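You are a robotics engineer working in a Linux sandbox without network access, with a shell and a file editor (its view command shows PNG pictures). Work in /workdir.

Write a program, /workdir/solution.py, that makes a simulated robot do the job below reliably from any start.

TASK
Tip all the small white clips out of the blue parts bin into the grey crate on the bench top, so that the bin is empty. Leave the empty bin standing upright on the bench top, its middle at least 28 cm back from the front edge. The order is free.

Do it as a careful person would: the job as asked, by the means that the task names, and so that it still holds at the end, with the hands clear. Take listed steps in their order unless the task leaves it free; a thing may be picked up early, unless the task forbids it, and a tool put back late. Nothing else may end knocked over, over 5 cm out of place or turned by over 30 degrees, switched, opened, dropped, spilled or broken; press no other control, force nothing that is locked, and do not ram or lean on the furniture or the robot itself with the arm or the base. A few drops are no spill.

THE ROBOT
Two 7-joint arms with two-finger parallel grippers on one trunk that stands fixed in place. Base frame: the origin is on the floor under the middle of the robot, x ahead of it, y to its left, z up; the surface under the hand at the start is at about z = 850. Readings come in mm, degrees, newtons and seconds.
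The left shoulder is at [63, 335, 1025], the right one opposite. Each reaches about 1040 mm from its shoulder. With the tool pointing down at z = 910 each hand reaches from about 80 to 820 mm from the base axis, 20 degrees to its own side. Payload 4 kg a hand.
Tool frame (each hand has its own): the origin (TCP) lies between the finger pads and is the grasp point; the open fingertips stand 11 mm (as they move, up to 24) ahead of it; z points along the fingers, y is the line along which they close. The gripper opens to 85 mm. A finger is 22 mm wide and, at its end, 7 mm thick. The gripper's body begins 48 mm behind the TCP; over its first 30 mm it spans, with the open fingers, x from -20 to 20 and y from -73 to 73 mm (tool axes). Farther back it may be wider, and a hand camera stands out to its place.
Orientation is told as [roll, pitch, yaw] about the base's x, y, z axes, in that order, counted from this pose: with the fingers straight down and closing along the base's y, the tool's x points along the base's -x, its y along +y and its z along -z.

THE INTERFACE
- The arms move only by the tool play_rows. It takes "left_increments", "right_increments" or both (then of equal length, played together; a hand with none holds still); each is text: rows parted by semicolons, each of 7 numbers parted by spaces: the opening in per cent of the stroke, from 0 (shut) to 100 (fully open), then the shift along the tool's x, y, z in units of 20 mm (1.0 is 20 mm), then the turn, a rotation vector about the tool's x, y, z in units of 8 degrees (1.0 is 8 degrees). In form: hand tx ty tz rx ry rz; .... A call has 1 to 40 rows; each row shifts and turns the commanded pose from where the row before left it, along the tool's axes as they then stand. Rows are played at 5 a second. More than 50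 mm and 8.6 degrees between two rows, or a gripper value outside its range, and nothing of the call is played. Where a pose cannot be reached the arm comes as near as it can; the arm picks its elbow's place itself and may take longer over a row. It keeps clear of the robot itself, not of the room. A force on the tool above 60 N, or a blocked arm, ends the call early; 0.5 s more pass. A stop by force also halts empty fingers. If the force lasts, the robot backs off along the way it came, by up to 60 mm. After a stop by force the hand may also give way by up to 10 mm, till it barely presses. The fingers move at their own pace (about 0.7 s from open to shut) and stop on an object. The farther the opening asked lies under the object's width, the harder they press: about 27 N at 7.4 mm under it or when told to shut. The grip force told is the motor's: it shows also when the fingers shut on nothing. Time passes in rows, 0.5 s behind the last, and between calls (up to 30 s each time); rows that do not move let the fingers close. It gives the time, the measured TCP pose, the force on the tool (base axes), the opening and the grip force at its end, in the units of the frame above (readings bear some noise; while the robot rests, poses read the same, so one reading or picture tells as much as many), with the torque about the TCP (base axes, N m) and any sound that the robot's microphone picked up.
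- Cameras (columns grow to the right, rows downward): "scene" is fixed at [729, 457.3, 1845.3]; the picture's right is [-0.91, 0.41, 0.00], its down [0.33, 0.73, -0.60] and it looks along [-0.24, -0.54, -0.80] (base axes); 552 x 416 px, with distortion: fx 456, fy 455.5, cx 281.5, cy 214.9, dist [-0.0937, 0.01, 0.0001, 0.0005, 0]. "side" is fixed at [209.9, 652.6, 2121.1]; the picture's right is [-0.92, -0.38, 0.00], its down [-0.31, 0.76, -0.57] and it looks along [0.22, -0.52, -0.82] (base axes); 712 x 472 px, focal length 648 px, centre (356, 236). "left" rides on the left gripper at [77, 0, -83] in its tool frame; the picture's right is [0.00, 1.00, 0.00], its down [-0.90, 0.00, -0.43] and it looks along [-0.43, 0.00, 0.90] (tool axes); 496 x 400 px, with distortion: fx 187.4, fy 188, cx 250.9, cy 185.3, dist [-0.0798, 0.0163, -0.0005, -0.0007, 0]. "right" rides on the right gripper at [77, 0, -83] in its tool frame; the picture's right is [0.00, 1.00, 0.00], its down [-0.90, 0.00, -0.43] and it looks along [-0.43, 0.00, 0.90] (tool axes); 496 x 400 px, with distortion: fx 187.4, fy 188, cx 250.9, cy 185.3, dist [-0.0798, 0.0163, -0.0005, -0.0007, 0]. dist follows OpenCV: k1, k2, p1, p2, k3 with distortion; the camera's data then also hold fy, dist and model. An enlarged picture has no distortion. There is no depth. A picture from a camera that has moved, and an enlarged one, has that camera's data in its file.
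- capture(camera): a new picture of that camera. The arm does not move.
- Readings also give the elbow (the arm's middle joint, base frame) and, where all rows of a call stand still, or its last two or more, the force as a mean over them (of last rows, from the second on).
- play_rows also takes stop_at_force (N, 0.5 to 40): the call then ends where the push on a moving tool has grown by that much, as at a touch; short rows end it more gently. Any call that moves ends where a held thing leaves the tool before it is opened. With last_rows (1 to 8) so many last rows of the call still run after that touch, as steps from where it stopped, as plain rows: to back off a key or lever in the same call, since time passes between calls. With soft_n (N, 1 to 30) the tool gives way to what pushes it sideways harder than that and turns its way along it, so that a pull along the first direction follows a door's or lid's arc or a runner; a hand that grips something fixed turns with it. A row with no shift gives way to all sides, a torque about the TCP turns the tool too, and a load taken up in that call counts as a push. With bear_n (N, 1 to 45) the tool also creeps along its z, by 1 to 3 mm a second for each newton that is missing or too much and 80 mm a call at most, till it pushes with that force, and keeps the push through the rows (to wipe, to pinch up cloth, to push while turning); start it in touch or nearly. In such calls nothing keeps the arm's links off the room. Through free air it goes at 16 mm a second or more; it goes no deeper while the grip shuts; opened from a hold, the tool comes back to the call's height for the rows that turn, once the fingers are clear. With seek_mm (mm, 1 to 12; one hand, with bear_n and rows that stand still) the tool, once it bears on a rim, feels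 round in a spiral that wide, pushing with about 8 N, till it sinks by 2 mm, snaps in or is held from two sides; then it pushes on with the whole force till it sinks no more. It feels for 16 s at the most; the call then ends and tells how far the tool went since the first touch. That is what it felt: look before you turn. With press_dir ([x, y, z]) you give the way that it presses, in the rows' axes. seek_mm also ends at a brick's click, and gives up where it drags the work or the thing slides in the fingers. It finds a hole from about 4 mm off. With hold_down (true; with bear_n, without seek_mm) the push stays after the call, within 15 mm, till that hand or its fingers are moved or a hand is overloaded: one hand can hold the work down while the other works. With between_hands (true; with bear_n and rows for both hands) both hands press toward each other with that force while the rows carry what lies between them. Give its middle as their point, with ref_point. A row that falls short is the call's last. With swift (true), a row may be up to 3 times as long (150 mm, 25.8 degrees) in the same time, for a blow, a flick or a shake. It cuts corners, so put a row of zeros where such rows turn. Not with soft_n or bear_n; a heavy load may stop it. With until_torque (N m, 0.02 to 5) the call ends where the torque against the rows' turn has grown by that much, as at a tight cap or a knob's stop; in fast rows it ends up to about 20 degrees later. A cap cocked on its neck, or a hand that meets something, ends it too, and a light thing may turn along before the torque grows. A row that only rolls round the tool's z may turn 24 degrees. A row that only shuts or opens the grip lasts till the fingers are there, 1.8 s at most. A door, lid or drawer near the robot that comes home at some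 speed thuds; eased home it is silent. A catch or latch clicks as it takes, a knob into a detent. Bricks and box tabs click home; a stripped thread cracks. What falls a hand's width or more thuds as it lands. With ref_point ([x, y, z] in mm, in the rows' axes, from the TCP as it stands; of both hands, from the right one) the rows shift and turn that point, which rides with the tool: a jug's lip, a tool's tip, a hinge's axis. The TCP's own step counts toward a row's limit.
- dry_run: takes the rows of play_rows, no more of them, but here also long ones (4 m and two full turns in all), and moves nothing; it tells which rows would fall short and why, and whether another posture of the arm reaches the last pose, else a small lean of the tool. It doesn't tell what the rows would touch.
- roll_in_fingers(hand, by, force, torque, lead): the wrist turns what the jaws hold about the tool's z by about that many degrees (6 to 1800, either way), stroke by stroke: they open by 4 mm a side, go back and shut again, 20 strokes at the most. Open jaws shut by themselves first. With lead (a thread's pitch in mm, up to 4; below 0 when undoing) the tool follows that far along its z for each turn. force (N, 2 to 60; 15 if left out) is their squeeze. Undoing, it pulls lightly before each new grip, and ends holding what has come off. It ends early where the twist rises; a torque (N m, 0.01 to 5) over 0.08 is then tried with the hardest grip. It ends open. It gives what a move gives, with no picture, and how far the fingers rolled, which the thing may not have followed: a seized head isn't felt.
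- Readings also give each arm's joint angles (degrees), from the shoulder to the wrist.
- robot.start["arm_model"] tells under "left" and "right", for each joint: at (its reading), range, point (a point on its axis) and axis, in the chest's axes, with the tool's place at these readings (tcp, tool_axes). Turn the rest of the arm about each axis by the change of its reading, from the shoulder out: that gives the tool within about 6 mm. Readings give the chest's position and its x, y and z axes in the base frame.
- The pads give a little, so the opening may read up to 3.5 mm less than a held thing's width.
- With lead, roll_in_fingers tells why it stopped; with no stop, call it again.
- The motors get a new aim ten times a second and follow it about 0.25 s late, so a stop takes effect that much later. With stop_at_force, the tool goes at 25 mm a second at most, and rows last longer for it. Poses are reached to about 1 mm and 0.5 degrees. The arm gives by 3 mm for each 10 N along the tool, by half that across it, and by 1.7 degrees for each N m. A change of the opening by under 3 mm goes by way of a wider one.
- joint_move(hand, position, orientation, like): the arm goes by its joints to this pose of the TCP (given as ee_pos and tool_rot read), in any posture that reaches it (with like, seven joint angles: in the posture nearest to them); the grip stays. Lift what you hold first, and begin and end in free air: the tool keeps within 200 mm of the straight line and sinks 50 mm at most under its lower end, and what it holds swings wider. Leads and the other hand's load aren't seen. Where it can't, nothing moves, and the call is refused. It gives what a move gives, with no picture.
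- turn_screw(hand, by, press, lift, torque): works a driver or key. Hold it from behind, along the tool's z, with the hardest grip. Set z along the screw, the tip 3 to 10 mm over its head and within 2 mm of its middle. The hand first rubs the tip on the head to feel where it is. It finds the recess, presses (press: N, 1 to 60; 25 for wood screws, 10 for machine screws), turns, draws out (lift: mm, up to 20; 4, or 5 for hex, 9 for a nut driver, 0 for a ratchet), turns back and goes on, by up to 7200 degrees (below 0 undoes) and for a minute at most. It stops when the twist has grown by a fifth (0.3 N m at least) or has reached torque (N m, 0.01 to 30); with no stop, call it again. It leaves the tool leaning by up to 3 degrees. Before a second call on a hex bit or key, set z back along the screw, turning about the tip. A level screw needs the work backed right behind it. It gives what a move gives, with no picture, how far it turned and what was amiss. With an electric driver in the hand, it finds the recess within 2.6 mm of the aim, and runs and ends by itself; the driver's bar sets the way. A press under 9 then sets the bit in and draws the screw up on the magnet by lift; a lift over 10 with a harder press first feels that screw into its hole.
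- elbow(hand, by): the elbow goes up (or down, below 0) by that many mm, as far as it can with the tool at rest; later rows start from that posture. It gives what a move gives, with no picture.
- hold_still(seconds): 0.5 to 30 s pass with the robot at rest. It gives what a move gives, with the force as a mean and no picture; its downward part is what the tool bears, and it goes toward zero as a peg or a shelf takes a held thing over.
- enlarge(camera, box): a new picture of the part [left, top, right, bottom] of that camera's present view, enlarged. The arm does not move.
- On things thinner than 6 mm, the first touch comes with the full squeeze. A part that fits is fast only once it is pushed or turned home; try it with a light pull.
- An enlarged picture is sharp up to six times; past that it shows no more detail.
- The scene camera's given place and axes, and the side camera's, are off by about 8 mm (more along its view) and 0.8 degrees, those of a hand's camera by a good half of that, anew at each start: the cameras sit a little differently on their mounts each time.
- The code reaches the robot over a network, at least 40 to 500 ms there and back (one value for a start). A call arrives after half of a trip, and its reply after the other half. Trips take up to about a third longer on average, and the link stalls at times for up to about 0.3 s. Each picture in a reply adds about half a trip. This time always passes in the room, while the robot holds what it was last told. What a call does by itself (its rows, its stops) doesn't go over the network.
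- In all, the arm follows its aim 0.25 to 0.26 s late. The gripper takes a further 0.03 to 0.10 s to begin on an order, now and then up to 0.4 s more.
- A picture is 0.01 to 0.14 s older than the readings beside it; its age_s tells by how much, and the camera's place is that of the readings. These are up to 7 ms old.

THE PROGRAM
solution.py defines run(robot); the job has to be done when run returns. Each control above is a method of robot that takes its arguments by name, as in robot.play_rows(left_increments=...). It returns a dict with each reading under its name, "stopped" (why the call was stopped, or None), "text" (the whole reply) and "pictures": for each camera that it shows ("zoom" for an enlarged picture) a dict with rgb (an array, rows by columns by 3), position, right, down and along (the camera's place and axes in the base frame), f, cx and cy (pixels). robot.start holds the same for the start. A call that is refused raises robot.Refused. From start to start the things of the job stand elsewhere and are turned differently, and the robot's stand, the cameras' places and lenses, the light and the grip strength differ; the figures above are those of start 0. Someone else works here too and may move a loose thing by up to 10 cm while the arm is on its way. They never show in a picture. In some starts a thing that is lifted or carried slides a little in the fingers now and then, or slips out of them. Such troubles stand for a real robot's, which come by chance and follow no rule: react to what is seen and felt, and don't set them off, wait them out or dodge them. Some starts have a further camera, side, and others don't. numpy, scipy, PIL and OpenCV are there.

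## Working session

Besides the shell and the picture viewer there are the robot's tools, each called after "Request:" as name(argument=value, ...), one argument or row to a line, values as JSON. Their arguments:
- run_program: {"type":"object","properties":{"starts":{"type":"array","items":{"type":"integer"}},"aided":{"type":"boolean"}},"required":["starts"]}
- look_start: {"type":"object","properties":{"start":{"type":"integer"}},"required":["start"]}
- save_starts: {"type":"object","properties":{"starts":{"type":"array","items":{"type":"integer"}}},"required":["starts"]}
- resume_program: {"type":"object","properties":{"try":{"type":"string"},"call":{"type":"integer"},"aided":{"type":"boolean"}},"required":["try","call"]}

Start 0 reads:
time: 0.0
left_ee_pos: [345.4, 148.8, 1231.0]
left_tool_rot: [0.0, 0.0, 0.0]
left_contact_force: [-0.7, 0.2, 0.4]
left_torque: [0.01, -0.02, -0.01]
left_gripper_width: 85.2
left_grip_force: 0.2
left_joint angles: [31.1, 5.3, -1.3, 66.7, 0.1, 107.9, 147.7]
left_elbow: [95.4, 311.1, 1444.8]
right_ee_pos: [341.6, -157.7, 1231.2]
right_tool_rot: [0.0, 0.0, 0.0]
right_contact_force: [-0.4, 0.7, -0.6]
right_torque: [0.03, 0.01, 0.02]
right_gripper_width: 85.2
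right_grip_force: 0.0
right_joint angles: [29.7, 4.2, -1.7, 68.0, 0.1, 107.8, 148.6]
right_elbow: [87.5, -319.3, 1442.8]
chest position: [0.0, -0.1, 1024.8]
chest axes: [[1.0, -0.0002, 0.0], [0.0002, 1.0, 0.0], [0.0, 0.0, 1.0]]
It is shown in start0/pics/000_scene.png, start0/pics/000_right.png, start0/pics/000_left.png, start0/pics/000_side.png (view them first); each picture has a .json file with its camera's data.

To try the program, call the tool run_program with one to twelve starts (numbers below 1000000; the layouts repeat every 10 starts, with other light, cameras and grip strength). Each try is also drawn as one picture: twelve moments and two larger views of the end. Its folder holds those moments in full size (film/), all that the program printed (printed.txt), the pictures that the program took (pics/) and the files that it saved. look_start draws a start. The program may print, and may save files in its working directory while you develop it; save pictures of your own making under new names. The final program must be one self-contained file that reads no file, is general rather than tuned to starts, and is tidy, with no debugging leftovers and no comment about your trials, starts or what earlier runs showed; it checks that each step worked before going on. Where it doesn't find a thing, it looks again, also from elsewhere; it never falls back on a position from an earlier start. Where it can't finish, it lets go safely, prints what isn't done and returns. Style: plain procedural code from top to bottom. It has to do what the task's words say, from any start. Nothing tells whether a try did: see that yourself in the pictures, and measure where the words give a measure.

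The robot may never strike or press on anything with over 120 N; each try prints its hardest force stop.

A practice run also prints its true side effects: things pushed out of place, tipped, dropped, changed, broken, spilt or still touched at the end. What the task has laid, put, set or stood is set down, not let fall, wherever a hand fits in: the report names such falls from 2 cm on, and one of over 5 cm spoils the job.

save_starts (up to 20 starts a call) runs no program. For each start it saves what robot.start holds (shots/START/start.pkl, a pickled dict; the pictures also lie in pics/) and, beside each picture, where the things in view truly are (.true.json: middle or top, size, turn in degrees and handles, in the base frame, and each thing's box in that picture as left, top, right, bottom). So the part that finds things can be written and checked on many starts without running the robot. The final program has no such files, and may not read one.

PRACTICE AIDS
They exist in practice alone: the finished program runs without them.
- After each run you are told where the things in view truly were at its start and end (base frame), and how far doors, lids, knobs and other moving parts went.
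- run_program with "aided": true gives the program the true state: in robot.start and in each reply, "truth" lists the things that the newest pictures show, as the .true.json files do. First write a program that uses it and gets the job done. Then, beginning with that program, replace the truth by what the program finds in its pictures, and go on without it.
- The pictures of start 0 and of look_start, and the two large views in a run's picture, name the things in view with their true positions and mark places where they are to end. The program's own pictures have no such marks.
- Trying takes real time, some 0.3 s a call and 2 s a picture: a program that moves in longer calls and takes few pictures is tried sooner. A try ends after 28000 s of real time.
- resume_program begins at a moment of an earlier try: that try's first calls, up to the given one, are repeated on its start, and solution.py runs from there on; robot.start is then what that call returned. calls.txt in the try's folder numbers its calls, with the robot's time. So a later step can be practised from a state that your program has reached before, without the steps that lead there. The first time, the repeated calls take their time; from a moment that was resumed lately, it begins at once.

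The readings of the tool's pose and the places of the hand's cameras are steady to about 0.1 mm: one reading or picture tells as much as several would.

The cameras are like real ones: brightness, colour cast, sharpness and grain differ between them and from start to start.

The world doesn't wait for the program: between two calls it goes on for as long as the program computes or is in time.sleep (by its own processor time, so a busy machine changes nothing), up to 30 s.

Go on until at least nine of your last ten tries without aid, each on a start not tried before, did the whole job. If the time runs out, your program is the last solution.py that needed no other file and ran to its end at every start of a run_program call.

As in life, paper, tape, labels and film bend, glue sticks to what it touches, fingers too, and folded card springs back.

```bash
cd /workdir; ls -laR . | head -50; cat start0/pics/*.json; nproc; free -g
```

```text
.:
total 16
drwxr-xr-x  4 agent agent 4096 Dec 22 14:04 .
drwxr-xr-x 22 root  root  4096 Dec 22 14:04 ..
drwxr-xr-x  2 agent agent 4096 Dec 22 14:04 pics
drwxr-xr-x  3 agent agent 4096 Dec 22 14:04 start0

./pics:
total 8
drwxr-xr-x 2 agent agent 4096 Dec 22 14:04 .
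drwxr-xr-x 4 agent agent 4096 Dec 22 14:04 ..

./start0:
total 12
drwxr-xr-x 3 agent agent 4096 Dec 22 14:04 .
drwxr-xr-x 4 agent agent 4096 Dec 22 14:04 ..
drwxr-xr-x 2 agent agent 4096 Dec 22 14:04 pics

./start0/pics:
total 1272
drwxr-xr-x 2 agent agent   4096 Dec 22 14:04 .
drwxr-xr-x 3 agent agent   4096 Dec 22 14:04 ..
-rw-r--r-- 1 agent agent    273 Jan  1  1970 000_left.json
-rw-r--r-- 1 agent agent 245800 Jan  1  1970 000_left.png
-rw-r--r-- 1 agent agent    271 Jan  1  1970 000_right.json
-rw-r--r-- 1 agent agent 234730 Jan  1  1970 000_right.png
-rw-r--r-- 1 agent agent    270 Jan  1  1970 000_scene.json
-rw-r--r-- 1 agent agent 303976 Jan  1  1970 000_scene.png
-rw-r--r-- 1 agent agent    196 Jan  1  1970 000_side.json
-rw-r--r-- 1 agent agent 481860 Jan  1  1970 000_side.png
{"position": [267.9, 150.3, 1313.6], "right": [0.001, 1.0, -0.0006], "down": [0.9028, -0.0005, 0.4302], "along": [0.4302, -0.001, -0.9028], "f": 187.4, "cx": 250.9, "cy": 185.3, "fy": 188.0, "dist": [-0.0798, 0.0163, -0.0005, -0.0007, 0], "model": "radial", "age_s": 0.113}{"position": [265.4, -157.5, 1313.6], "right": [0.001, 1.0, -0.0003], "down": [0.9028, -0.0008, 0.43], "along": [0.43, -0.0007, -0.9028], "f": 187.4, "cx": 250.9, "cy": 185.3, "fy": 188.0, "dist": [-0.0798, 0.0163, -0.0005, -0.0007, 0], "model": "radial", "age_s": 0.106}{"position": [729.0, 457.3, 1845.3], "right": [-0.9122, 0.4098, 0.0], "down": [0.3293, 0.7329, -0.5953], "along": [-0.244, -0.543, -0.8035], "f": 456.0, "cx": 281.5, "cy": 214.9, "fy": 455.5, "dist": [-0.0937, 0.01, 0.0001, 0.0005, 0], "model": "radial", "age_s": 0.086}{"position": [209.9, 652.6, 2121.1], "right": [-0.924, -0.3825, 0.0], "down": [-0.3149, 0.7607, -0.5676], "along": [0.2171, -0.5245, -0.8233], "f": 648.4, "cx": 356.0, "cy": 236.0, "age_s":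 0.113}2
               total        used        free      shared  buff/cache   available
Mem:               3           0           3           0           0           3
Swap:              0           0           0
```

View /workdir/start0/pics/000_scene.png

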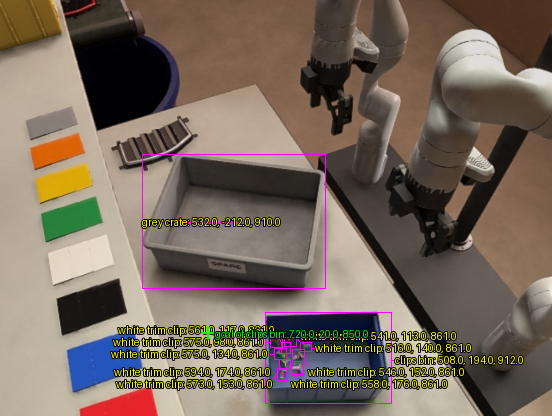

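View /workdir/start0/pics/000_side.png

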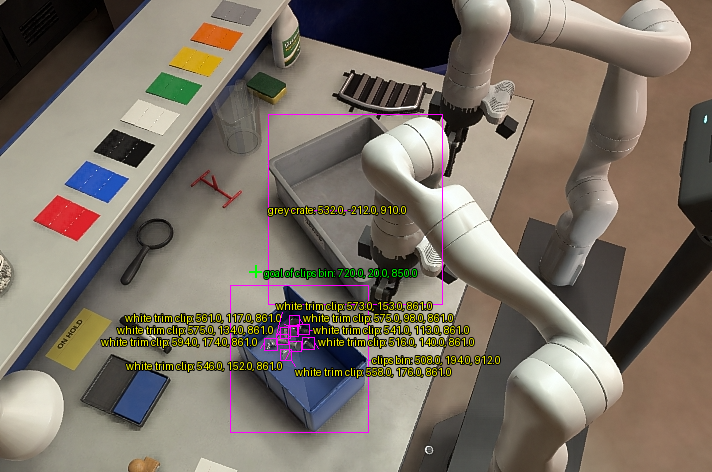

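View /workdir/start0/pics/000_left.png

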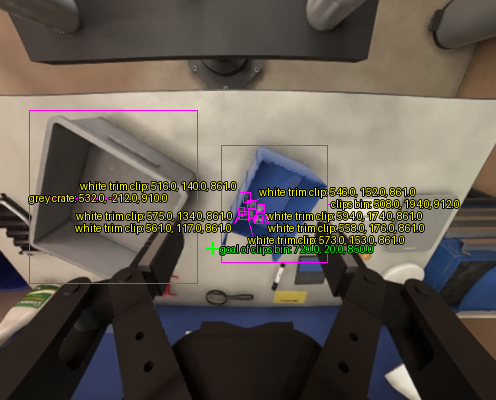

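View /workdir/start0/pics/000_right.png

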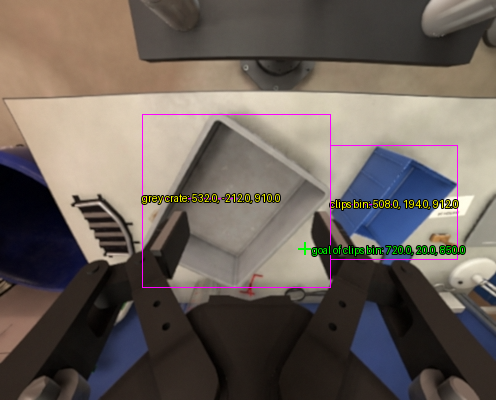

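Request:
save_starts(
  starts=[0,1,2,3,4,5,6,7,8,9,10,11,12,13,14,15,16,17,18,19],
)

```text
shots/0: start.pkl, pics/000_scene.true.json, pics/000_right.true.json, pics/000_left.true.json, pics/000_side.true.json
shots/1: start.pkl, pics/000_scene.true.json, pics/000_right.true.json, pics/000_left.true.json, pics/000_side.true.json
shots/2: start.pkl, pics/000_scene.true.json, pics/000_right.true.json, pics/000_left.true.json, pics/000_side.true.json
shots/3: start.pkl, pics/000_scene.true.json, pics/000_right.true.json, pics/000_left.true.json, pics/000_side.true.json
shots/4: start.pkl, pics/000_scene.true.json, pics/000_right.true.json, pics/000_left.true.json, pics/000_side.true.json
shots/5: start.pkl, pics/000_scene.true.json, pics/000_right.true.json, pics/000_left.true.json, pics/000_side.true.json
shots/6: start.pkl, pics/000_scene.true.json, pics/000_right.true.json, pics/000_left.true.json, pics/000_side.true.json
shots/7: start.pkl, pics/000_scene.true.json, pics/000_right.true.json, pics/000_left.true.json, pics/000_side.true.json
shots/8: start.pkl, pics/000_scene.true.json, pics/000_right.true.json, pics/000_left.true.json, pics/000_side.true.json
shots/9: start.pkl, pics/000_scene.true.json, pics/000_right.true.json, pics/000_left.true.json, pics/000_side.true.json
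shots/10: start.pkl, pics/000_scene.true.json, pics/000_right.true.json, pics/000_left.true.json, pics/000_side.true.json
shots/11: start.pkl, pics/000_scene.true.json, pics/000_right.true.json, pics/000_left.true.json, pics/000_side.true.json
shots/12: start.pkl, pics/000_scene.true.json, pics/000_right.true.json, pics/000_left.true.json, pics/000_side.true.json
shots/13: start.pkl, pics/000_scene.true.json, pics/000_right.true.json, pics/000_left.true.json, pics/000_side.true.json
shots/14: start.pkl, pics/000_scene.true.json, pics/000_right.true.json, pics/000_left.true.json, pics/000_side.true.json
shots/15: start.pkl, pics/000_scene.true.json, pics/000_right.true.json, pics/000_left.true.json, pics/000_side.true.json
shots/16: start.pkl, pics/000_scene.true.json, pics/000_right.true.json, pics/000_left.true.json, pics/000_side.true.json
shots/17: start.pkl, pics/000_scene.true.json, pics/000_right.true.json, pics/000_left.true.json, pics/000_side.true.json
shots/18: start.pkl, pics/000_scene.true.json, pics/000_right.true.json, pics/000_left.true.json, pics/000_side.true.json
shots/19: start.pkl, pics/000_scene.true.json, pics/000_right.true.json, pics/000_left.true.json, pics/000_side.true.json
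```

```bash
cd /workdir; ls -R shots/0; cat shots/0/pics/000_scene.true.json; echo; cat shots/0/pics/000_left.true.json; python3 -c "
import pickle
d=pickle.load(open('shots/0/start.pkl','rb'))
for k,v in d.items():
    if k=='pictures':
        for c,p in v.items(): print(c,{a:(b if a!='rgb' else b.shape) for a,b in p.items()})
    else: print(k,repr(v))
"; python3 -V; python3 -c "import cv2,scipy,numpy;print(cv2.__version__,scipy.__version__,numpy.__version__)"; pip list 2>/dev/null
```

```text
shots/0:
pics
start.pkl

shots/0/pics:
000_left.json
000_left.png
000_left.true.json
000_right.json
000_right.png
000_right.true.json
000_scene.json
000_scene.png
000_scene.true.json
000_side.json
000_side.png
000_side.true.json
{"time_s": 0.0, "things": [{"name": "clips bin", "centre": [508.0, 194.0, 912.0], "size": [150.0, 235.0, 125.0], "yaw": 67.0, "tilt": 0, "foot_top_z": [850.0, 975.0], "handles": [[613.0, 149.0, 915.0]], "box": [265, 312, 391, 403]}, {"name": "grey crate", "centre": [532.0, -212.0, 910.0], "size": [400.0, 300.0, 120.0], "yaw": 146.0, "tilt": 0, "foot_top_z": [850.0, 970.0], "box": [142, 154, 325, 288]}, {"name": "white trim clip", "centre": [575.0, 98.0, 861.0], "size": [22.0, 22.0, 23.0], "yaw": 36.0, "tilt": 109, "foot_top_z": [843.0, 878.0], "box": [270, 336, 282, 347]}, {"name": "white trim clip", "centre": [575.0, 134.0, 861.0], "size": [22.0, 22.0, 23.0], "yaw": -147.0, "tilt": 109, "foot_top_z": [843.0, 878.0], "box": [274, 348, 286, 359]}, {"name": "white trim clip", "centre": [541.0, 113.0, 861.0], "size": [22.0, 22.0, 23.0], "yaw": -49.0, "tilt": 109, "foot_top_z": [843.0, 878.0], "box": [284, 337, 296, 346]}, {"name": "white trim clip", "centre": [546.0, 152.0, 861.0], "size": [22.0, 22.0, 23.0], "yaw": 60.0, "tilt": 109, "foot_top_z": [843.0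, 878.0], "box": [292, 349, 304, 361]}, {"name": "white trim clip", "centre": [561.0, 117.0, 861.0], "size": [22.0, 22.0, 23.0], "yaw": 177.0, "tilt": 109, "foot_top_z": [845.0, 876.0], "box": [281, 342, 290, 353]}, {"name": "white trim clip", "centre": [594.0, 174.0, 861.0], "size": [22.0, 22.0, 23.0], "yaw": 165.0, "tilt": 109, "foot_top_z": [842.0, 879.0], "box": [277, 368, 287, 380]}, {"name": "white trim clip", "centre": [516.0, 140.0, 861.0], "size": [22.0, 22.0, 23.0], "yaw": -168.0, "tilt": 109, "foot_top_z": [845.0, 876.0], "box": [300, 342, 311, 351]}, {"name": "white trim clip", "centre": [558.0, 176.0, 861.0], "size": [22.0, 22.0, 23.0], "yaw": -125.0, "tilt": 109, "foot_top_z": [843.0, 878.0], "box": [291, 363, 303, 374]}, {"name": "white trim clip", "centre": [573.0, 153.0, 861.0], "size": [22.0, 22.0, 23.0], "yaw": -46.0, "tilt": 109, "foot_top_z": [843.0, 878.0], "box": [279, 359, 290, 369]}, {"name": "checking bench", "top": [720.0, 20.0, 850.0], "size": [1520.0, 420.0], "yaw": -90.0}]}
{"time_s": 0.0, "things": [{"name": "clips bin", "centre": [508.0, 194.0, 912.0], "size": [150.0, 235.0, 125.0], "yaw": 67.0, "tilt": 0, "foot_top_z": [850.0, 975.0], "handles": [[613.0, 149.0, 915.0]], "box": [221, 145, 327, 262]}, {"name": "grey crate", "centre": [532.0, -212.0, 910.0], "size": [400.0, 300.0, 120.0], "yaw": 146.0, "tilt": 0, "foot_top_z": [850.0, 970.0], "box": [29, 110, 197, 283]}, {"name": "white trim clip", "centre": [575.0, 98.0, 861.0], "size": [22.0, 22.0, 23.0], "yaw": 36.0, "tilt": 109, "foot_top_z": [843.0, 878.0]}, {"name": "white trim clip", "centre": [575.0, 134.0, 861.0], "size": [22.0, 22.0, 23.0], "yaw": -147.0, "tilt": 109, "foot_top_z": [843.0, 878.0], "box": [239, 211, 249, 219]}, {"name": "white trim clip", "centre": [541.0, 113.0, 861.0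], "size": [22.0, 22.0, 23.0], "yaw": -49.0, "tilt": 109, "foot_top_z": [843.0, 878.0]}, {"name": "white trim clip", "centre": [546.0, 152.0, 861.0], "size": [22.0, 22.0, 23.0], "yaw": 60.0, "tilt": 109, "foot_top_z": [843.0, 878.0], "box": [247, 200, 255, 208]}, {"name": "white trim clip", "centre": [561.0, 117.0, 861.0], "size": [22.0, 22.0, 23.0], "yaw": 177.0, "tilt": 109, "foot_top_z": [845.0, 876.0], "box": [238, 207, 244, 214]}, {"name": "white trim clip", "centre": [594.0, 174.0, 861.0], "size": [22.0, 22.0, 23.0], "yaw": 165.0, "tilt": 109, "foot_top_z": [842.0, 879.0], "box": [254, 215, 262, 223]}, {"name": "white trim clip", "centre": [516.0, 140.0, 861.0], "size": [22.0, 22.0, 23.0], "yaw": -168.0, "tilt": 109, "foot_top_z": [845.0, 876.0], "box": [243, 192, 250, 202]}, {"name": "white trim clip", "centre": [558.0, 176.0, 861.0], "size": [22.0, 22.0, 23.0], "yaw": -125.0, "tilt": 109, "foot_top_z": [843.0, 878.0], "box": [257, 204, 264, 212]}, {"name": "white trim clip", "centre": [573.0, 153.0, 861.0], "size": [22.0, 22.0, 23.0], "yaw": -46.0, "tilt": 109, "foot_top_z": [843.0, 878.0], "box": [248, 209, 256, 218]}, {"name": "checking bench", "top": [720.0, 20.0, 850.0], "size": [1520.0, 420.0], "yaw": -90.0}]}stopped None
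text 'time: 0.0\nleft_ee_pos: [345.4, 148.8, 1231.0]\nleft_tool_rot: [0.0, 0.0, 0.0]\nleft_contact_force: [-0.7, 0.2, 0.4]\nleft_torque: [0.01, -0.02, -0.01]\nleft_gripper_width: 85.2\nleft_grip_force: 0.2\nleft_joint angles: [31.1, 5.3, -1.3, 66.7, 0.1, 107.9, 147.7]\nleft_elbow: [95.4, 311.1, 1444.8]\nright_ee_pos: [341.6, -157.7, 1231.2]\nright_tool_rot: [0.0, 0.0, 0.0]\nright_contact_force: [-0.4, 0.7, -0.6]\nright_torque: [0.03, 0.01, 0.02]\nright_gripper_width: 85.2\nright_grip_force: 0.0\nright_joint angles: [29.7, 4.2, -1.7, 68.0, 0.1, 107.8, 148.6]\nright_elbow: [87.5, -319.3, 1442.8]\nchest position: [0.0, -0.1, 1024.8]\nchest axes: [[1.0, -0.0002, 0.0], [0.0002, 1.0, 0.0], [0.0, 0.0, 1.0]]'
time 0.0
left_ee_pos [345.4, 148.8, 1231.0]
left_tool_rot [0.0, 0.0, 0.0]
left_contact_force [-0.7, 0.2, 0.4]
left_torque [0.01, -0.02, -0.01]
left_gripper_width 85.2
left_grip_force 0.2
left_joint angles [31.1, 5.3, -1.3, 66.7, 0.1, 107.9, 147.7]
left_elbow [95.4, 311.1, 1444.8]
right_ee_pos [341.6, -157.7, 1231.2]
right_tool_rot [0.0, 0.0, 0.0]
right_contact_force [-0.4, 0.7, -0.6]
right_torque [0.03, 0.01, 0.02]
right_gripper_width 85.2
right_grip_force 0.0
right_joint angles [29.7, 4.2, -1.7, 68.0, 0.1, 107.8, 148.6]
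right_elbow [87.5, -319.3, 1442.8]
chest position [0.0, -0.1, 1024.8]
chest axes [[1.0, -0.0002, 0.0], [0.0002, 1.0, 0.0], [0.0, 0.0, 1.0]]
scene {'position': array([ 729. ,  457.3, 1845.3]), 'right': array([-0.9122,  0.4098,  0.    ]), 'down': array([ 0.3293,  0.7329, -0.5953]), 'along': array([-0.244 , -0.543 , -0.8035]), 'f': 456.0, 'cx': 281.5, 'cy': 214.9, 'fy': 455.5, 'dist': array([-0.0937,  0.01  ,  0.0001,  0.0005,  0.    ]), 'model': 'radial', 'age_s': 0.086, 'rgb': (416, 552, 3)}
right {'position': array([ 265.4, -157.5, 1313.6]), 'right': array([ 1.e-03,  1.e+00, -3.e-04]), 'down': array([ 9.028e-01, -8.000e-04,  4.300e-01]), 'along': array([ 4.300e-01, -7.000e-04, -9.028e-01]), 'f': 187.4, 'cx': 250.9, 'cy': 185.3, 'fy': 188.0, 'dist': array([-0.0798,  0.0163, -0.0005, -0.0007,  0.    ]), 'model': 'radial', 'age_s': 0.106, 'rgb': (400, 496, 3)}
left {'position': array([ 267.9,  150.3, 1313.6]), 'right': array([ 1.e-03,  1.e+00, -6.e-04]), 'down': array([ 9.028e-01, -5.000e-04,  4.302e-01]), 'along': array([ 0.4302, -0.001 , -0.9028]), 'f': 187.4, 'cx': 250.9, 'cy': 185.3, 'fy': 188.0, 'dist': array([-0.0798,  0.0163, -0.0005, -0.0007,  0.    ]), 'model': 'radial', 'age_s': 0.113, 'rgb': (400, 496, 3)}
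side {'position': array([ 209.9,  652.6, 2121.1]), 'right': array([-0.924 , -0.3825,  0.    ]), 'down': array([-0.3149,  0.7607, -0.5676]), 'along': array([ 0.2171, -0.5245, -0.8233]), 'f': 648.4, 'cx': 356.0, 'cy': 236.0, 'age_s': 0.113, 'rgb': (472, 712, 3)}
arm_model {'left': {'at': [31.05, 5.33, -1.29, 66.75, 0.12, 107.92, 147.72], 'range': [[-175.0, 175.0], [-126.0, 126.0], [-175.0, 175.0], [2.0, 145.0], [-175.0, 175.0], [-117.0, 117.0], [-175.0, 175.0]], 'point': [[60.0, 330.0, -128.4], [62.8, 334.6, 0.0], [82.8, 330.0, 209.5], [96.2, 314.5, 419.0], [260.4, 203.2, 483.1], [345.5, 149.2, 515.7], [345.4, 149.0, 348.2]], 'axis': [[0.0, 0.0, -1.0], [0.5158, 0.8567, 0.0], [0.0796, -0.048, 0.9957], [0.5349, 0.8449, -0.0021], [0.8043, -0.5084, 0.3076], [0.5343, 0.8453, 0.0], [0.0, 0.0, -1.0]], 'slides': [False, False, False, False, False, False, False], 'tcp': [345.4, 149.0, 206.2], 'tool_axes': [[-1.0, 0.0003, 0.0], [0.0003, 1.0, 0.0], [0.0, 0.0, -1.0]]}, 'right': {'at': [29.75, 4.23, -1.67, 67.98, 0.12, 107.79, 148.61], 'range': [[-175.0, 175.0], [-126.0, 126.0], [-175.0, 175.0], [2.0, 145.0], [-175.0, 175.0], [-117.0, 117.0], [-175.0, 175.0]], 'point': [[60.0, -330.0, -128.4], [62.7, -334.7, 0.0], [79.3, -332.5, 209.8], [89.4, -319.4, 419.6], [255.6, -210.6, 483.3], [341.6, -158.0, 515.7], [341.5, -157.8, 348.3]], 'axis': [[0.0, 0.0, 1.0], [-0.4962, 0.8682, 0.0], [-0.064, -0.0366, -0.9973], [-0.5212, 0.8534, 0.0021], [-0.813, -0.4957, -0.3056], [-0.5206, 0.8538, 0.0001], [-0.0001, -0.0001, 1.0]], 'slides': [False, False, False, False, False, False, False], 'tcp': [341.5, -157.8, 206.2], 'tool_axes': [[-1.0, 0.0003, -0.0001], [0.0003, 1.0, 0.0001], [0.0001, 0.0001, -1.0]]}}
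Python 3.13.15
4.12.0 1.16.1 2.3.5
```

```bash
cd /workdir; cat > ov.py <<'E'
import pickle,json,glob,numpy as np,cv2
for s in range(20):
    d=pickle.load(open(f'shots/{s}/start.pkl','rb'))
    T={}
    n=0
    for f in glob.glob(f'shots/{s}/pics/*.true.json'):
        th=json.load(open(f))['things']
        n=max(n,sum(t['name']=='white trim clip' for t in th))
        for t in th: T[t['name']]=t
    print(s,list(d['pictures']),d['left_ee_pos'],d['right_ee_pos'],d['chest position'],d['chest axes'][0],'clips',n, d['pictures']['scene']['position'], d['pictures']['left']['f'], d['pictures']['left']['rgb'].shape)
    for k,t in T.items():
        if k!='white trim clip': print('    ',{a:b for a,b in t.items() if a!='box'})
E
python3 ov.py
cat > mont.py <<'E'
import pickle,sys,numpy as np,cv2
def tile(ims,n,w,h):
    ims=[cv2.resize(i,(w,h),interpolation=cv2.INTER_AREA) for i in ims]
    while len(ims)%n: ims.append(np.zeros((h,w,3),np.uint8))
    return np.vstack([np.hstack(ims[i:i+n]) for i in range(0,len(ims),n)])
if __name__=='__main__':
  for a in range(0,10,2):
    ims=[]
    for s in (a,a+1):
        d=pickle.load(open(f'shots/{s}/start.pkl','rb'))
        for c in('scene','side','right','left'):
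            ims.append(d['pictures'][c]['rgb'][:,:,::-1] if c in d['pictures'] else np.zeros((10,10,3),np.uint8))
    cv2.imwrite(f'pics/m{a}.png',tile(ims,4,500,400))
E
python3 mont.py
```

```text
0 ['scene', 'right', 'left', 'side'] [345.4, 148.8, 1231.0] [341.6, -157.7, 1231.2] [0.0, -0.1, 1024.8] [1.0, -0.0002, 0.0] clips 9 [ 729.   457.3 1845.3] 187.4 (400, 496, 3)
     {'name': 'clips bin', 'centre': [508.0, 194.0, 912.0], 'size': [150.0, 235.0, 125.0], 'yaw': 67.0, 'tilt': 0, 'foot_top_z': [850.0, 975.0], 'handles': [[613.0, 149.0, 915.0]]}
     {'name': 'grey crate', 'centre': [532.0, -212.0, 910.0], 'size': [400.0, 300.0, 120.0], 'yaw': 146.0, 'tilt': 0, 'foot_top_z': [850.0, 970.0]}
     {'name': 'checking bench', 'top': [720.0, 20.0, 850.0], 'size': [1520.0, 420.0], 'yaw': -90.0}
1 ['scene', 'right', 'left', 'side'] [320.1, 197.6, 1230.9] [348.7, -140.7, 1231.0] [-0.1, -0.0, 1024.9] [1.0, -0.0002, 0.0] clips 9 [ 454.5  555.8 1813.9] 187.4 (400, 496, 3)
     {'name': 'clips bin', 'centre': [589.0, 259.0, 912.0], 'size': [150.0, 235.0, 125.0], 'yaw': 79.0, 'tilt': 0, 'foot_top_z': [850.0, 975.0], 'handles': [[702.0, 238.0, 915.0]]}
     {'name': 'grey crate', 'centre': [654.0, -187.0, 910.0], 'size': [400.0, 300.0, 120.0], 'yaw': 82.0, 'tilt': 0, 'foot_top_z': [850.0, 970.0]}
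     {'name': 'checking bench', 'top': [770.0, 70.0, 850.0], 'size': [1520.0, 420.0], 'yaw': -90.0}
2 ['scene', 'right', 'left', 'side'] [340.7, 159.4, 1231.0] [349.6, -139.3, 1231.0] [-0.3, 0.0, 1024.8] [1.0, -0.0002, 0.0] clips 9 [ 745.1  649.7 1692.9] 187.4 (400, 496, 3)
     {'name': 'clips bin', 'centre': [650.0, 209.0, 912.0], 'size': [150.0, 235.0, 125.0], 'yaw': 111.0, 'tilt': 0, 'foot_top_z': [850.0, 975.0], 'handles': [[757.0, 250.0, 915.0]]}
     {'name': 'grey crate', 'centre': [625.0, -182.0, 910.0], 'size': [400.0, 300.0, 120.0], 'yaw': 130.0, 'tilt': 0, 'foot_top_z': [850.0, 970.0]}
     {'name': 'checking bench', 'top': [770.0, 70.0, 850.0], 'size': [1520.0, 420.0], 'yaw': -90.0}
3 ['scene', 'right', 'left', 'side'] [356.9, 118.6, 1231.0] [329.5, -181.5, 1231.0] [0.1, 0.1, 1024.8] [1.0, -0.0002, 0.0] clips 9 [ 387.7  412.1 1829.5] 187.4 (400, 496, 3)
     {'name': 'clips bin', 'centre': [589.0, 166.0, 912.0], 'size': [150.0, 235.0, 125.0], 'yaw': 105.0, 'tilt': 0, 'foot_top_z': [850.0, 975.0], 'handles': [[699.0, 196.0, 915.0]]}
     {'name': 'grey crate', 'centre': [582.0, -233.0, 910.0], 'size': [400.0, 300.0, 120.0], 'yaw': 10.0, 'tilt': 0, 'foot_top_z': [850.0, 970.0]}
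     {'name': 'checking bench', 'top': [770.0, 70.0, 850.0], 'size': [1520.0, 420.0], 'yaw': -90.0}
4 ['scene', 'right', 'left', 'side'] [335.3, 170.2, 1230.8] [355.4, -123.5, 1231.2] [-0.1, 0.1, 1024.8] [1.0, -0.0002, 0.0] clips 9 [ 739.1  536.4 1731.8] 187.4 (400, 496, 3)
     {'name': 'clips bin', 'centre': [665.0, 194.0, 912.0], 'size': [150.0, 235.0, 125.0], 'yaw': 90.0, 'tilt': 0, 'foot_top_z': [850.0, 975.0], 'handles': [[780.0, 194.0, 915.0]]}
     {'name': 'grey crate', 'centre': [611.0, -146.0, 910.0], 'size': [400.0, 300.0, 120.0], 'yaw': -109.0, 'tilt': 0, 'foot_top_z': [850.0, 970.0]}
     {'name': 'checking bench', 'top': [770.0, 20.0, 850.0], 'size': [1520.0, 420.0], 'yaw': -90.0}
5 ['scene', 'right', 'left', 'side'] [356.9, 118.9, 1257.5] [341.0, -158.5, 1231.0] [-0.1, -0.1, 1024.8] [1.0, -0.0002, 0.0] clips 9 [ 783.9  375.2 1840.2] 187.4 (400, 496, 3)
     {'name': 'clips bin', 'centre': [554.0, 171.0, 912.0], 'size': [150.0, 235.0, 125.0], 'yaw': -65.0, 'tilt': 0, 'foot_top_z': [850.0, 975.0], 'handles': [[450.0, 123.0, 915.0]]}
     {'name': 'grey crate', 'centre': [569.0, -229.0, 910.0], 'size': [400.0, 300.0, 120.0], 'yaw': 99.0, 'tilt': 0, 'foot_top_z': [850.0, 970.0]}
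     {'name': 'checking bench', 'top': [770.0, 20.0, 850.0], 'size': [1520.0, 420.0], 'yaw': -90.0}
6 ['scene', 'right', 'left', 'side'] [355.8, 122.2, 1231.3] [342.1, -156.6, 1231.2] [0.1, -0.1, 1024.8] [1.0, -0.0002, 0.0] clips 9 [ 895.7 -481.5 1825.5] 187.4 (400, 496, 3)
     {'name': 'clips bin', 'centre': [564.0, 142.0, 912.0], 'size': [150.0, 235.0, 125.0], 'yaw': -83.0, 'tilt': 0, 'foot_top_z': [850.0, 975.0], 'handles': [[450.0, 127.0, 915.0]]}
     {'name': 'grey crate', 'centre': [650.0, -230.0, 910.0], 'size': [400.0, 300.0, 120.0], 'yaw': -90.0, 'tilt': 0, 'foot_top_z': [850.0, 970.0]}
     {'name': 'checking bench', 'top': [720.0, 20.0, 850.0], 'size': [1520.0, 420.0], 'yaw': -90.0}
7 ['scene', 'right', 'left', 'side'] [324.3, 190.8, 1265.1] [351.0, -135.4, 1231.2] [0.1, -0.1, 1024.9] [1.0, -0.0002, 0.0] clips 9 [ 954.5 -530.3 1777.8] 187.4 (400, 496, 3)
     {'name': 'clips bin', 'centre': [495.0, 234.0, 912.0], 'size': [150.0, 235.0, 125.0], 'yaw': -114.0, 'tilt': 0, 'foot_top_z': [850.0, 975.0], 'handles': [[390.0, 280.0, 915.0]]}
     {'name': 'grey crate', 'centre': [584.0, -145.0, 910.0], 'size': [400.0, 300.0, 120.0], 'yaw': 47.0, 'tilt': 0, 'foot_top_z': [850.0, 970.0]}
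     {'name': 'checking bench', 'top': [720.0, 120.0, 850.0], 'size': [1520.0, 420.0], 'yaw': -90.0}
8 ['scene', 'right', 'left', 'side'] [304.9, 220.4, 1230.6] [364.2, -94.1, 1230.9] [0.2, -0.1, 1024.9] [1.0, -0.0002, 0.0] clips 9 [1072.8 -508.5 1678.4] 187.4 (400, 496, 3)
     {'name': 'clips bin', 'centre': [623.0, 297.0, 912.0], 'size': [150.0, 235.0, 125.0], 'yaw': -124.0, 'tilt': 0, 'foot_top_z': [850.0, 975.0], 'handles': [[528.0, 361.0, 915.0]]}
     {'name': 'grey crate', 'centre': [701.0, -79.0, 910.0], 'size': [400.0, 300.0, 120.0], 'yaw': 78.0, 'tilt': 0, 'foot_top_z': [850.0, 970.0]}
     {'name': 'checking bench', 'top': [820.0, 70.0, 850.0], 'size': [1520.0, 420.0], 'yaw': -90.0}
9 ['scene', 'right', 'left', 'side'] [369.5, 70.9, 1231.1] [313.8, -207.5, 1230.8] [0.0, 0.0, 1024.8] [1.0, -0.0002, 0.0] clips 9 [ 733.3  366.5 1762.6] 187.4 (400, 496, 3)
     {'name': 'clips bin', 'centre': [668.0, 66.0, 912.0], 'size': [150.0, 235.0, 125.0], 'yaw': 67.0, 'tilt': 0, 'foot_top_z': [850.0, 975.0], 'handles': [[773.0, 21.0, 915.0]]}
     {'name': 'grey crate', 'centre': [528.0, -262.0, 910.0], 'size': [400.0, 300.0, 120.0], 'yaw': -7.0, 'tilt': 0, 'foot_top_z': [850.0, 970.0]}
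     {'name': 'checking bench', 'top': [720.0, 70.0, 850.0], 'size': [1520.0, 420.0], 'yaw': -90.0}
10 ['scene', 'right', 'left', 'side'] [352.4, 131.7, 1231.0] [352.2, -132.2, 1231.0] [-0.0, -0.0, 1024.8] [1.0, -0.0002, 0.0] clips 9 [ 275.   474.1 1824.5] 187.4 (400, 496, 3)
     {'name': 'clips bin', 'centre': [508.0, 194.0, 912.0], 'size': [150.0, 235.0, 125.0], 'yaw': 67.0, 'tilt': 0, 'foot_top_z': [850.0, 975.0], 'handles': [[613.0, 149.0, 915.0]]}
     {'name': 'grey crate', 'centre': [532.0, -212.0, 910.0], 'size': [400.0, 300.0, 120.0], 'yaw': 146.0, 'tilt': 0, 'foot_top_z': [850.0, 970.0]}
     {'name': 'checking bench', 'top': [720.0, 20.0, 850.0], 'size': [1520.0, 420.0], 'yaw': -90.0}
11 ['scene', 'right', 'left', 'side'] [337.0, 166.7, 1231.0] [357.8, -115.7, 1230.9] [-0.0, 0.1, 1024.9] [1.0, -0.0002, 0.0] clips 9 [ 618.3  729.4 2130.1] 187.4 (400, 496, 3)
     {'name': 'clips bin', 'centre': [589.0, 259.0, 912.0], 'size': [150.0, 235.0, 125.0], 'yaw': 79.0, 'tilt': 0, 'foot_top_z': [850.0, 975.0], 'handles': [[702.0, 238.0, 915.0]]}
     {'name': 'grey crate', 'centre': [654.0, -187.0, 910.0], 'size': [400.0, 300.0, 120.0], 'yaw': 82.0, 'tilt': 0, 'foot_top_z': [850.0, 970.0]}
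     {'name': 'checking bench', 'top': [770.0, 70.0, 850.0], 'size': [1520.0, 420.0], 'yaw': -90.0}
12 ['scene', 'right', 'left', 'side'] [352.2, 132.2, 1231.2] [342.6, -154.8, 1231.0] [-0.1, 0.0, 1024.8] [1.0, -0.0002, 0.0] clips 9 [ 752.8  595.8 1751.3] 187.4 (400, 496, 3)
     {'name': 'clips bin', 'centre': [650.0, 209.0, 912.0], 'size': [150.0, 235.0, 125.0], 'yaw': 111.0, 'tilt': 0, 'foot_top_z': [850.0, 975.0], 'handles': [[757.0, 250.0, 915.0]]}
     {'name': 'grey crate', 'centre': [625.0, -182.0, 910.0], 'size': [400.0, 300.0, 120.0], 'yaw': 130.0, 'tilt': 0, 'foot_top_z': [850.0, 970.0]}
     {'name': 'checking bench', 'top': [770.0, 70.0, 850.0], 'size': [1520.0, 420.0], 'yaw': -90.0}
13 ['scene', 'right', 'left', 'side'] [358.8, 112.7, 1231.1] [345.0, -150.0, 1230.9] [-0.2, -0.2, 1024.8] [1.0, -0.0002, 0.0] clips 9 [ 762.6  424.5 1816.1] 187.4 (400, 496, 3)
     {'name': 'clips bin', 'centre': [589.0, 166.0, 912.0], 'size': [150.0, 235.0, 125.0], 'yaw': 105.0, 'tilt': 0, 'foot_top_z': [850.0, 975.0], 'handles': [[699.0, 196.0, 915.0]]}
     {'name': 'grey crate', 'centre': [582.0, -233.0, 910.0], 'size': [400.0, 300.0, 120.0], 'yaw': 10.0, 'tilt': 0, 'foot_top_z': [850.0, 970.0]}
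     {'name': 'checking bench', 'top': [770.0, 70.0, 850.0], 'size': [1520.0, 420.0], 'yaw': -90.0}
14 ['scene', 'right', 'left', 'side'] [348.6, 141.6, 1230.9] [349.0, -140.2, 1262.1] [-0.1, 0.1, 1024.8] [1.0, -0.0002, 0.0] clips 9 [ 281.1  593.1 1603.2] 187.4 (400, 496, 3)
     {'name': 'clips bin', 'centre': [665.0, 194.0, 912.0], 'size': [150.0, 235.0, 125.0], 'yaw': 90.0, 'tilt': 0, 'foot_top_z': [850.0, 975.0], 'handles': [[780.0, 194.0, 915.0]]}
     {'name': 'grey crate', 'centre': [611.0, -146.0, 910.0], 'size': [400.0, 300.0, 120.0], 'yaw': -109.0, 'tilt': 0, 'foot_top_z': [850.0, 970.0]}
     {'name': 'checking bench', 'top': [770.0, 20.0, 850.0], 'size': [1520.0, 420.0], 'yaw': -90.0}
15 ['scene', 'right', 'left', 'side'] [344.6, 150.7, 1231.0] [349.6, -138.6, 1262.6] [0.0, -0.0, 1024.8] [1.0, -0.0002, 0.0] clips 9 [ 575.4 -173.7 2002.8] 187.4 (400, 496, 3)
     {'name': 'clips bin', 'centre': [554.0, 171.0, 912.0], 'size': [150.0, 235.0, 125.0], 'yaw': -65.0, 'tilt': 0, 'foot_top_z': [850.0, 975.0], 'handles': [[450.0, 123.0, 915.0]]}
     {'name': 'grey crate', 'centre': [569.0, -229.0, 910.0], 'size': [400.0, 300.0, 120.0], 'yaw': 99.0, 'tilt': 0, 'foot_top_z': [850.0, 970.0]}
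     {'name': 'checking bench', 'top': [770.0, 20.0, 850.0], 'size': [1520.0, 420.0], 'yaw': -90.0}
16 ['scene', 'right', 'left', 'side'] [344.5, 151.6, 1231.0] [321.5, -195.3, 1231.1] [0.0, 0.1, 1024.9] [1.0, -0.0002, 0.0] clips 9 [ 783.4 -216.3 1951.8] 187.4 (400, 496, 3)
     {'name': 'clips bin', 'centre': [564.0, 142.0, 912.0], 'size': [150.0, 235.0, 125.0], 'yaw': -83.0, 'tilt': 0, 'foot_top_z': [850.0, 975.0], 'handles': [[450.0, 127.0, 915.0]]}
     {'name': 'grey crate', 'centre': [650.0, -230.0, 910.0], 'size': [400.0, 300.0, 120.0], 'yaw': -90.0, 'tilt': 0, 'foot_top_z': [850.0, 970.0]}
     {'name': 'checking bench', 'top': [720.0, 20.0, 850.0], 'size': [1520.0, 420.0], 'yaw': -90.0}
17 ['scene', 'right', 'left', 'side'] [326.0, 187.9, 1257.4] [354.0, -126.9, 1231.1] [0.2, -0.2, 1024.9] [1.0, -0.0002, 0.0] clips 9 [ 987.7 -448.9 1813. ] 187.4 (400, 496, 3)
     {'name': 'clips bin', 'centre': [495.0, 234.0, 912.0], 'size': [150.0, 235.0, 125.0], 'yaw': -114.0, 'tilt': 0, 'foot_top_z': [850.0, 975.0], 'handles': [[390.0, 280.0, 915.0]]}
     {'name': 'grey crate', 'centre': [584.0, -145.0, 910.0], 'size': [400.0, 300.0, 120.0], 'yaw': 47.0, 'tilt': 0, 'foot_top_z': [850.0, 970.0]}
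     {'name': 'checking bench', 'top': [720.0, 120.0, 850.0], 'size': [1520.0, 420.0], 'yaw': -90.0}
18 ['scene', 'right', 'left', 'side'] [336.7, 167.8, 1231.1] [356.8, -119.2, 1252.7] [0.1, 0.1, 1024.8] [1.0, -0.0002, 0.0] clips 9 [ 971.6 -381.7 1840.2] 187.4 (400, 496, 3)
     {'name': 'clips bin', 'centre': [623.0, 297.0, 912.0], 'size': [150.0, 235.0, 125.0], 'yaw': -124.0, 'tilt': 0, 'foot_top_z': [850.0, 975.0], 'handles': [[528.0, 361.0, 915.0]]}
     {'name': 'grey crate', 'centre': [701.0, -79.0, 910.0], 'size': [400.0, 300.0, 120.0], 'yaw': 78.0, 'tilt': 0, 'foot_top_z': [850.0, 970.0]}
     {'name': 'checking bench', 'top': [820.0, 70.0, 850.0], 'size': [1520.0, 420.0], 'yaw': -90.0}
19 ['scene', 'right', 'left', 'side'] [371.6, 58.0, 1231.0] [317.9, -201.0, 1231.0] [-0.2, -0.2, 1024.7] [1.0, -0.0002, 0.0] clips 9 [ 708.9  448.7 1698.3] 187.4 (400, 496, 3)
     {'name': 'clips bin', 'centre': [668.0, 66.0, 912.0], 'size': [150.0, 235.0, 125.0], 'yaw': 67.0, 'tilt': 0, 'foot_top_z': [850.0, 975.0], 'handles': [[773.0, 21.0, 915.0]]}
     {'name': 'grey crate', 'centre': [528.0, -262.0, 910.0], 'size': [400.0, 300.0, 120.0], 'yaw': -7.0, 'tilt': 0, 'foot_top_z': [850.0, 970.0]}
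     {'name': 'checking bench', 'top': [720.0, 70.0, 850.0], 'size': [1520.0, 420.0], 'yaw': -90.0}
```

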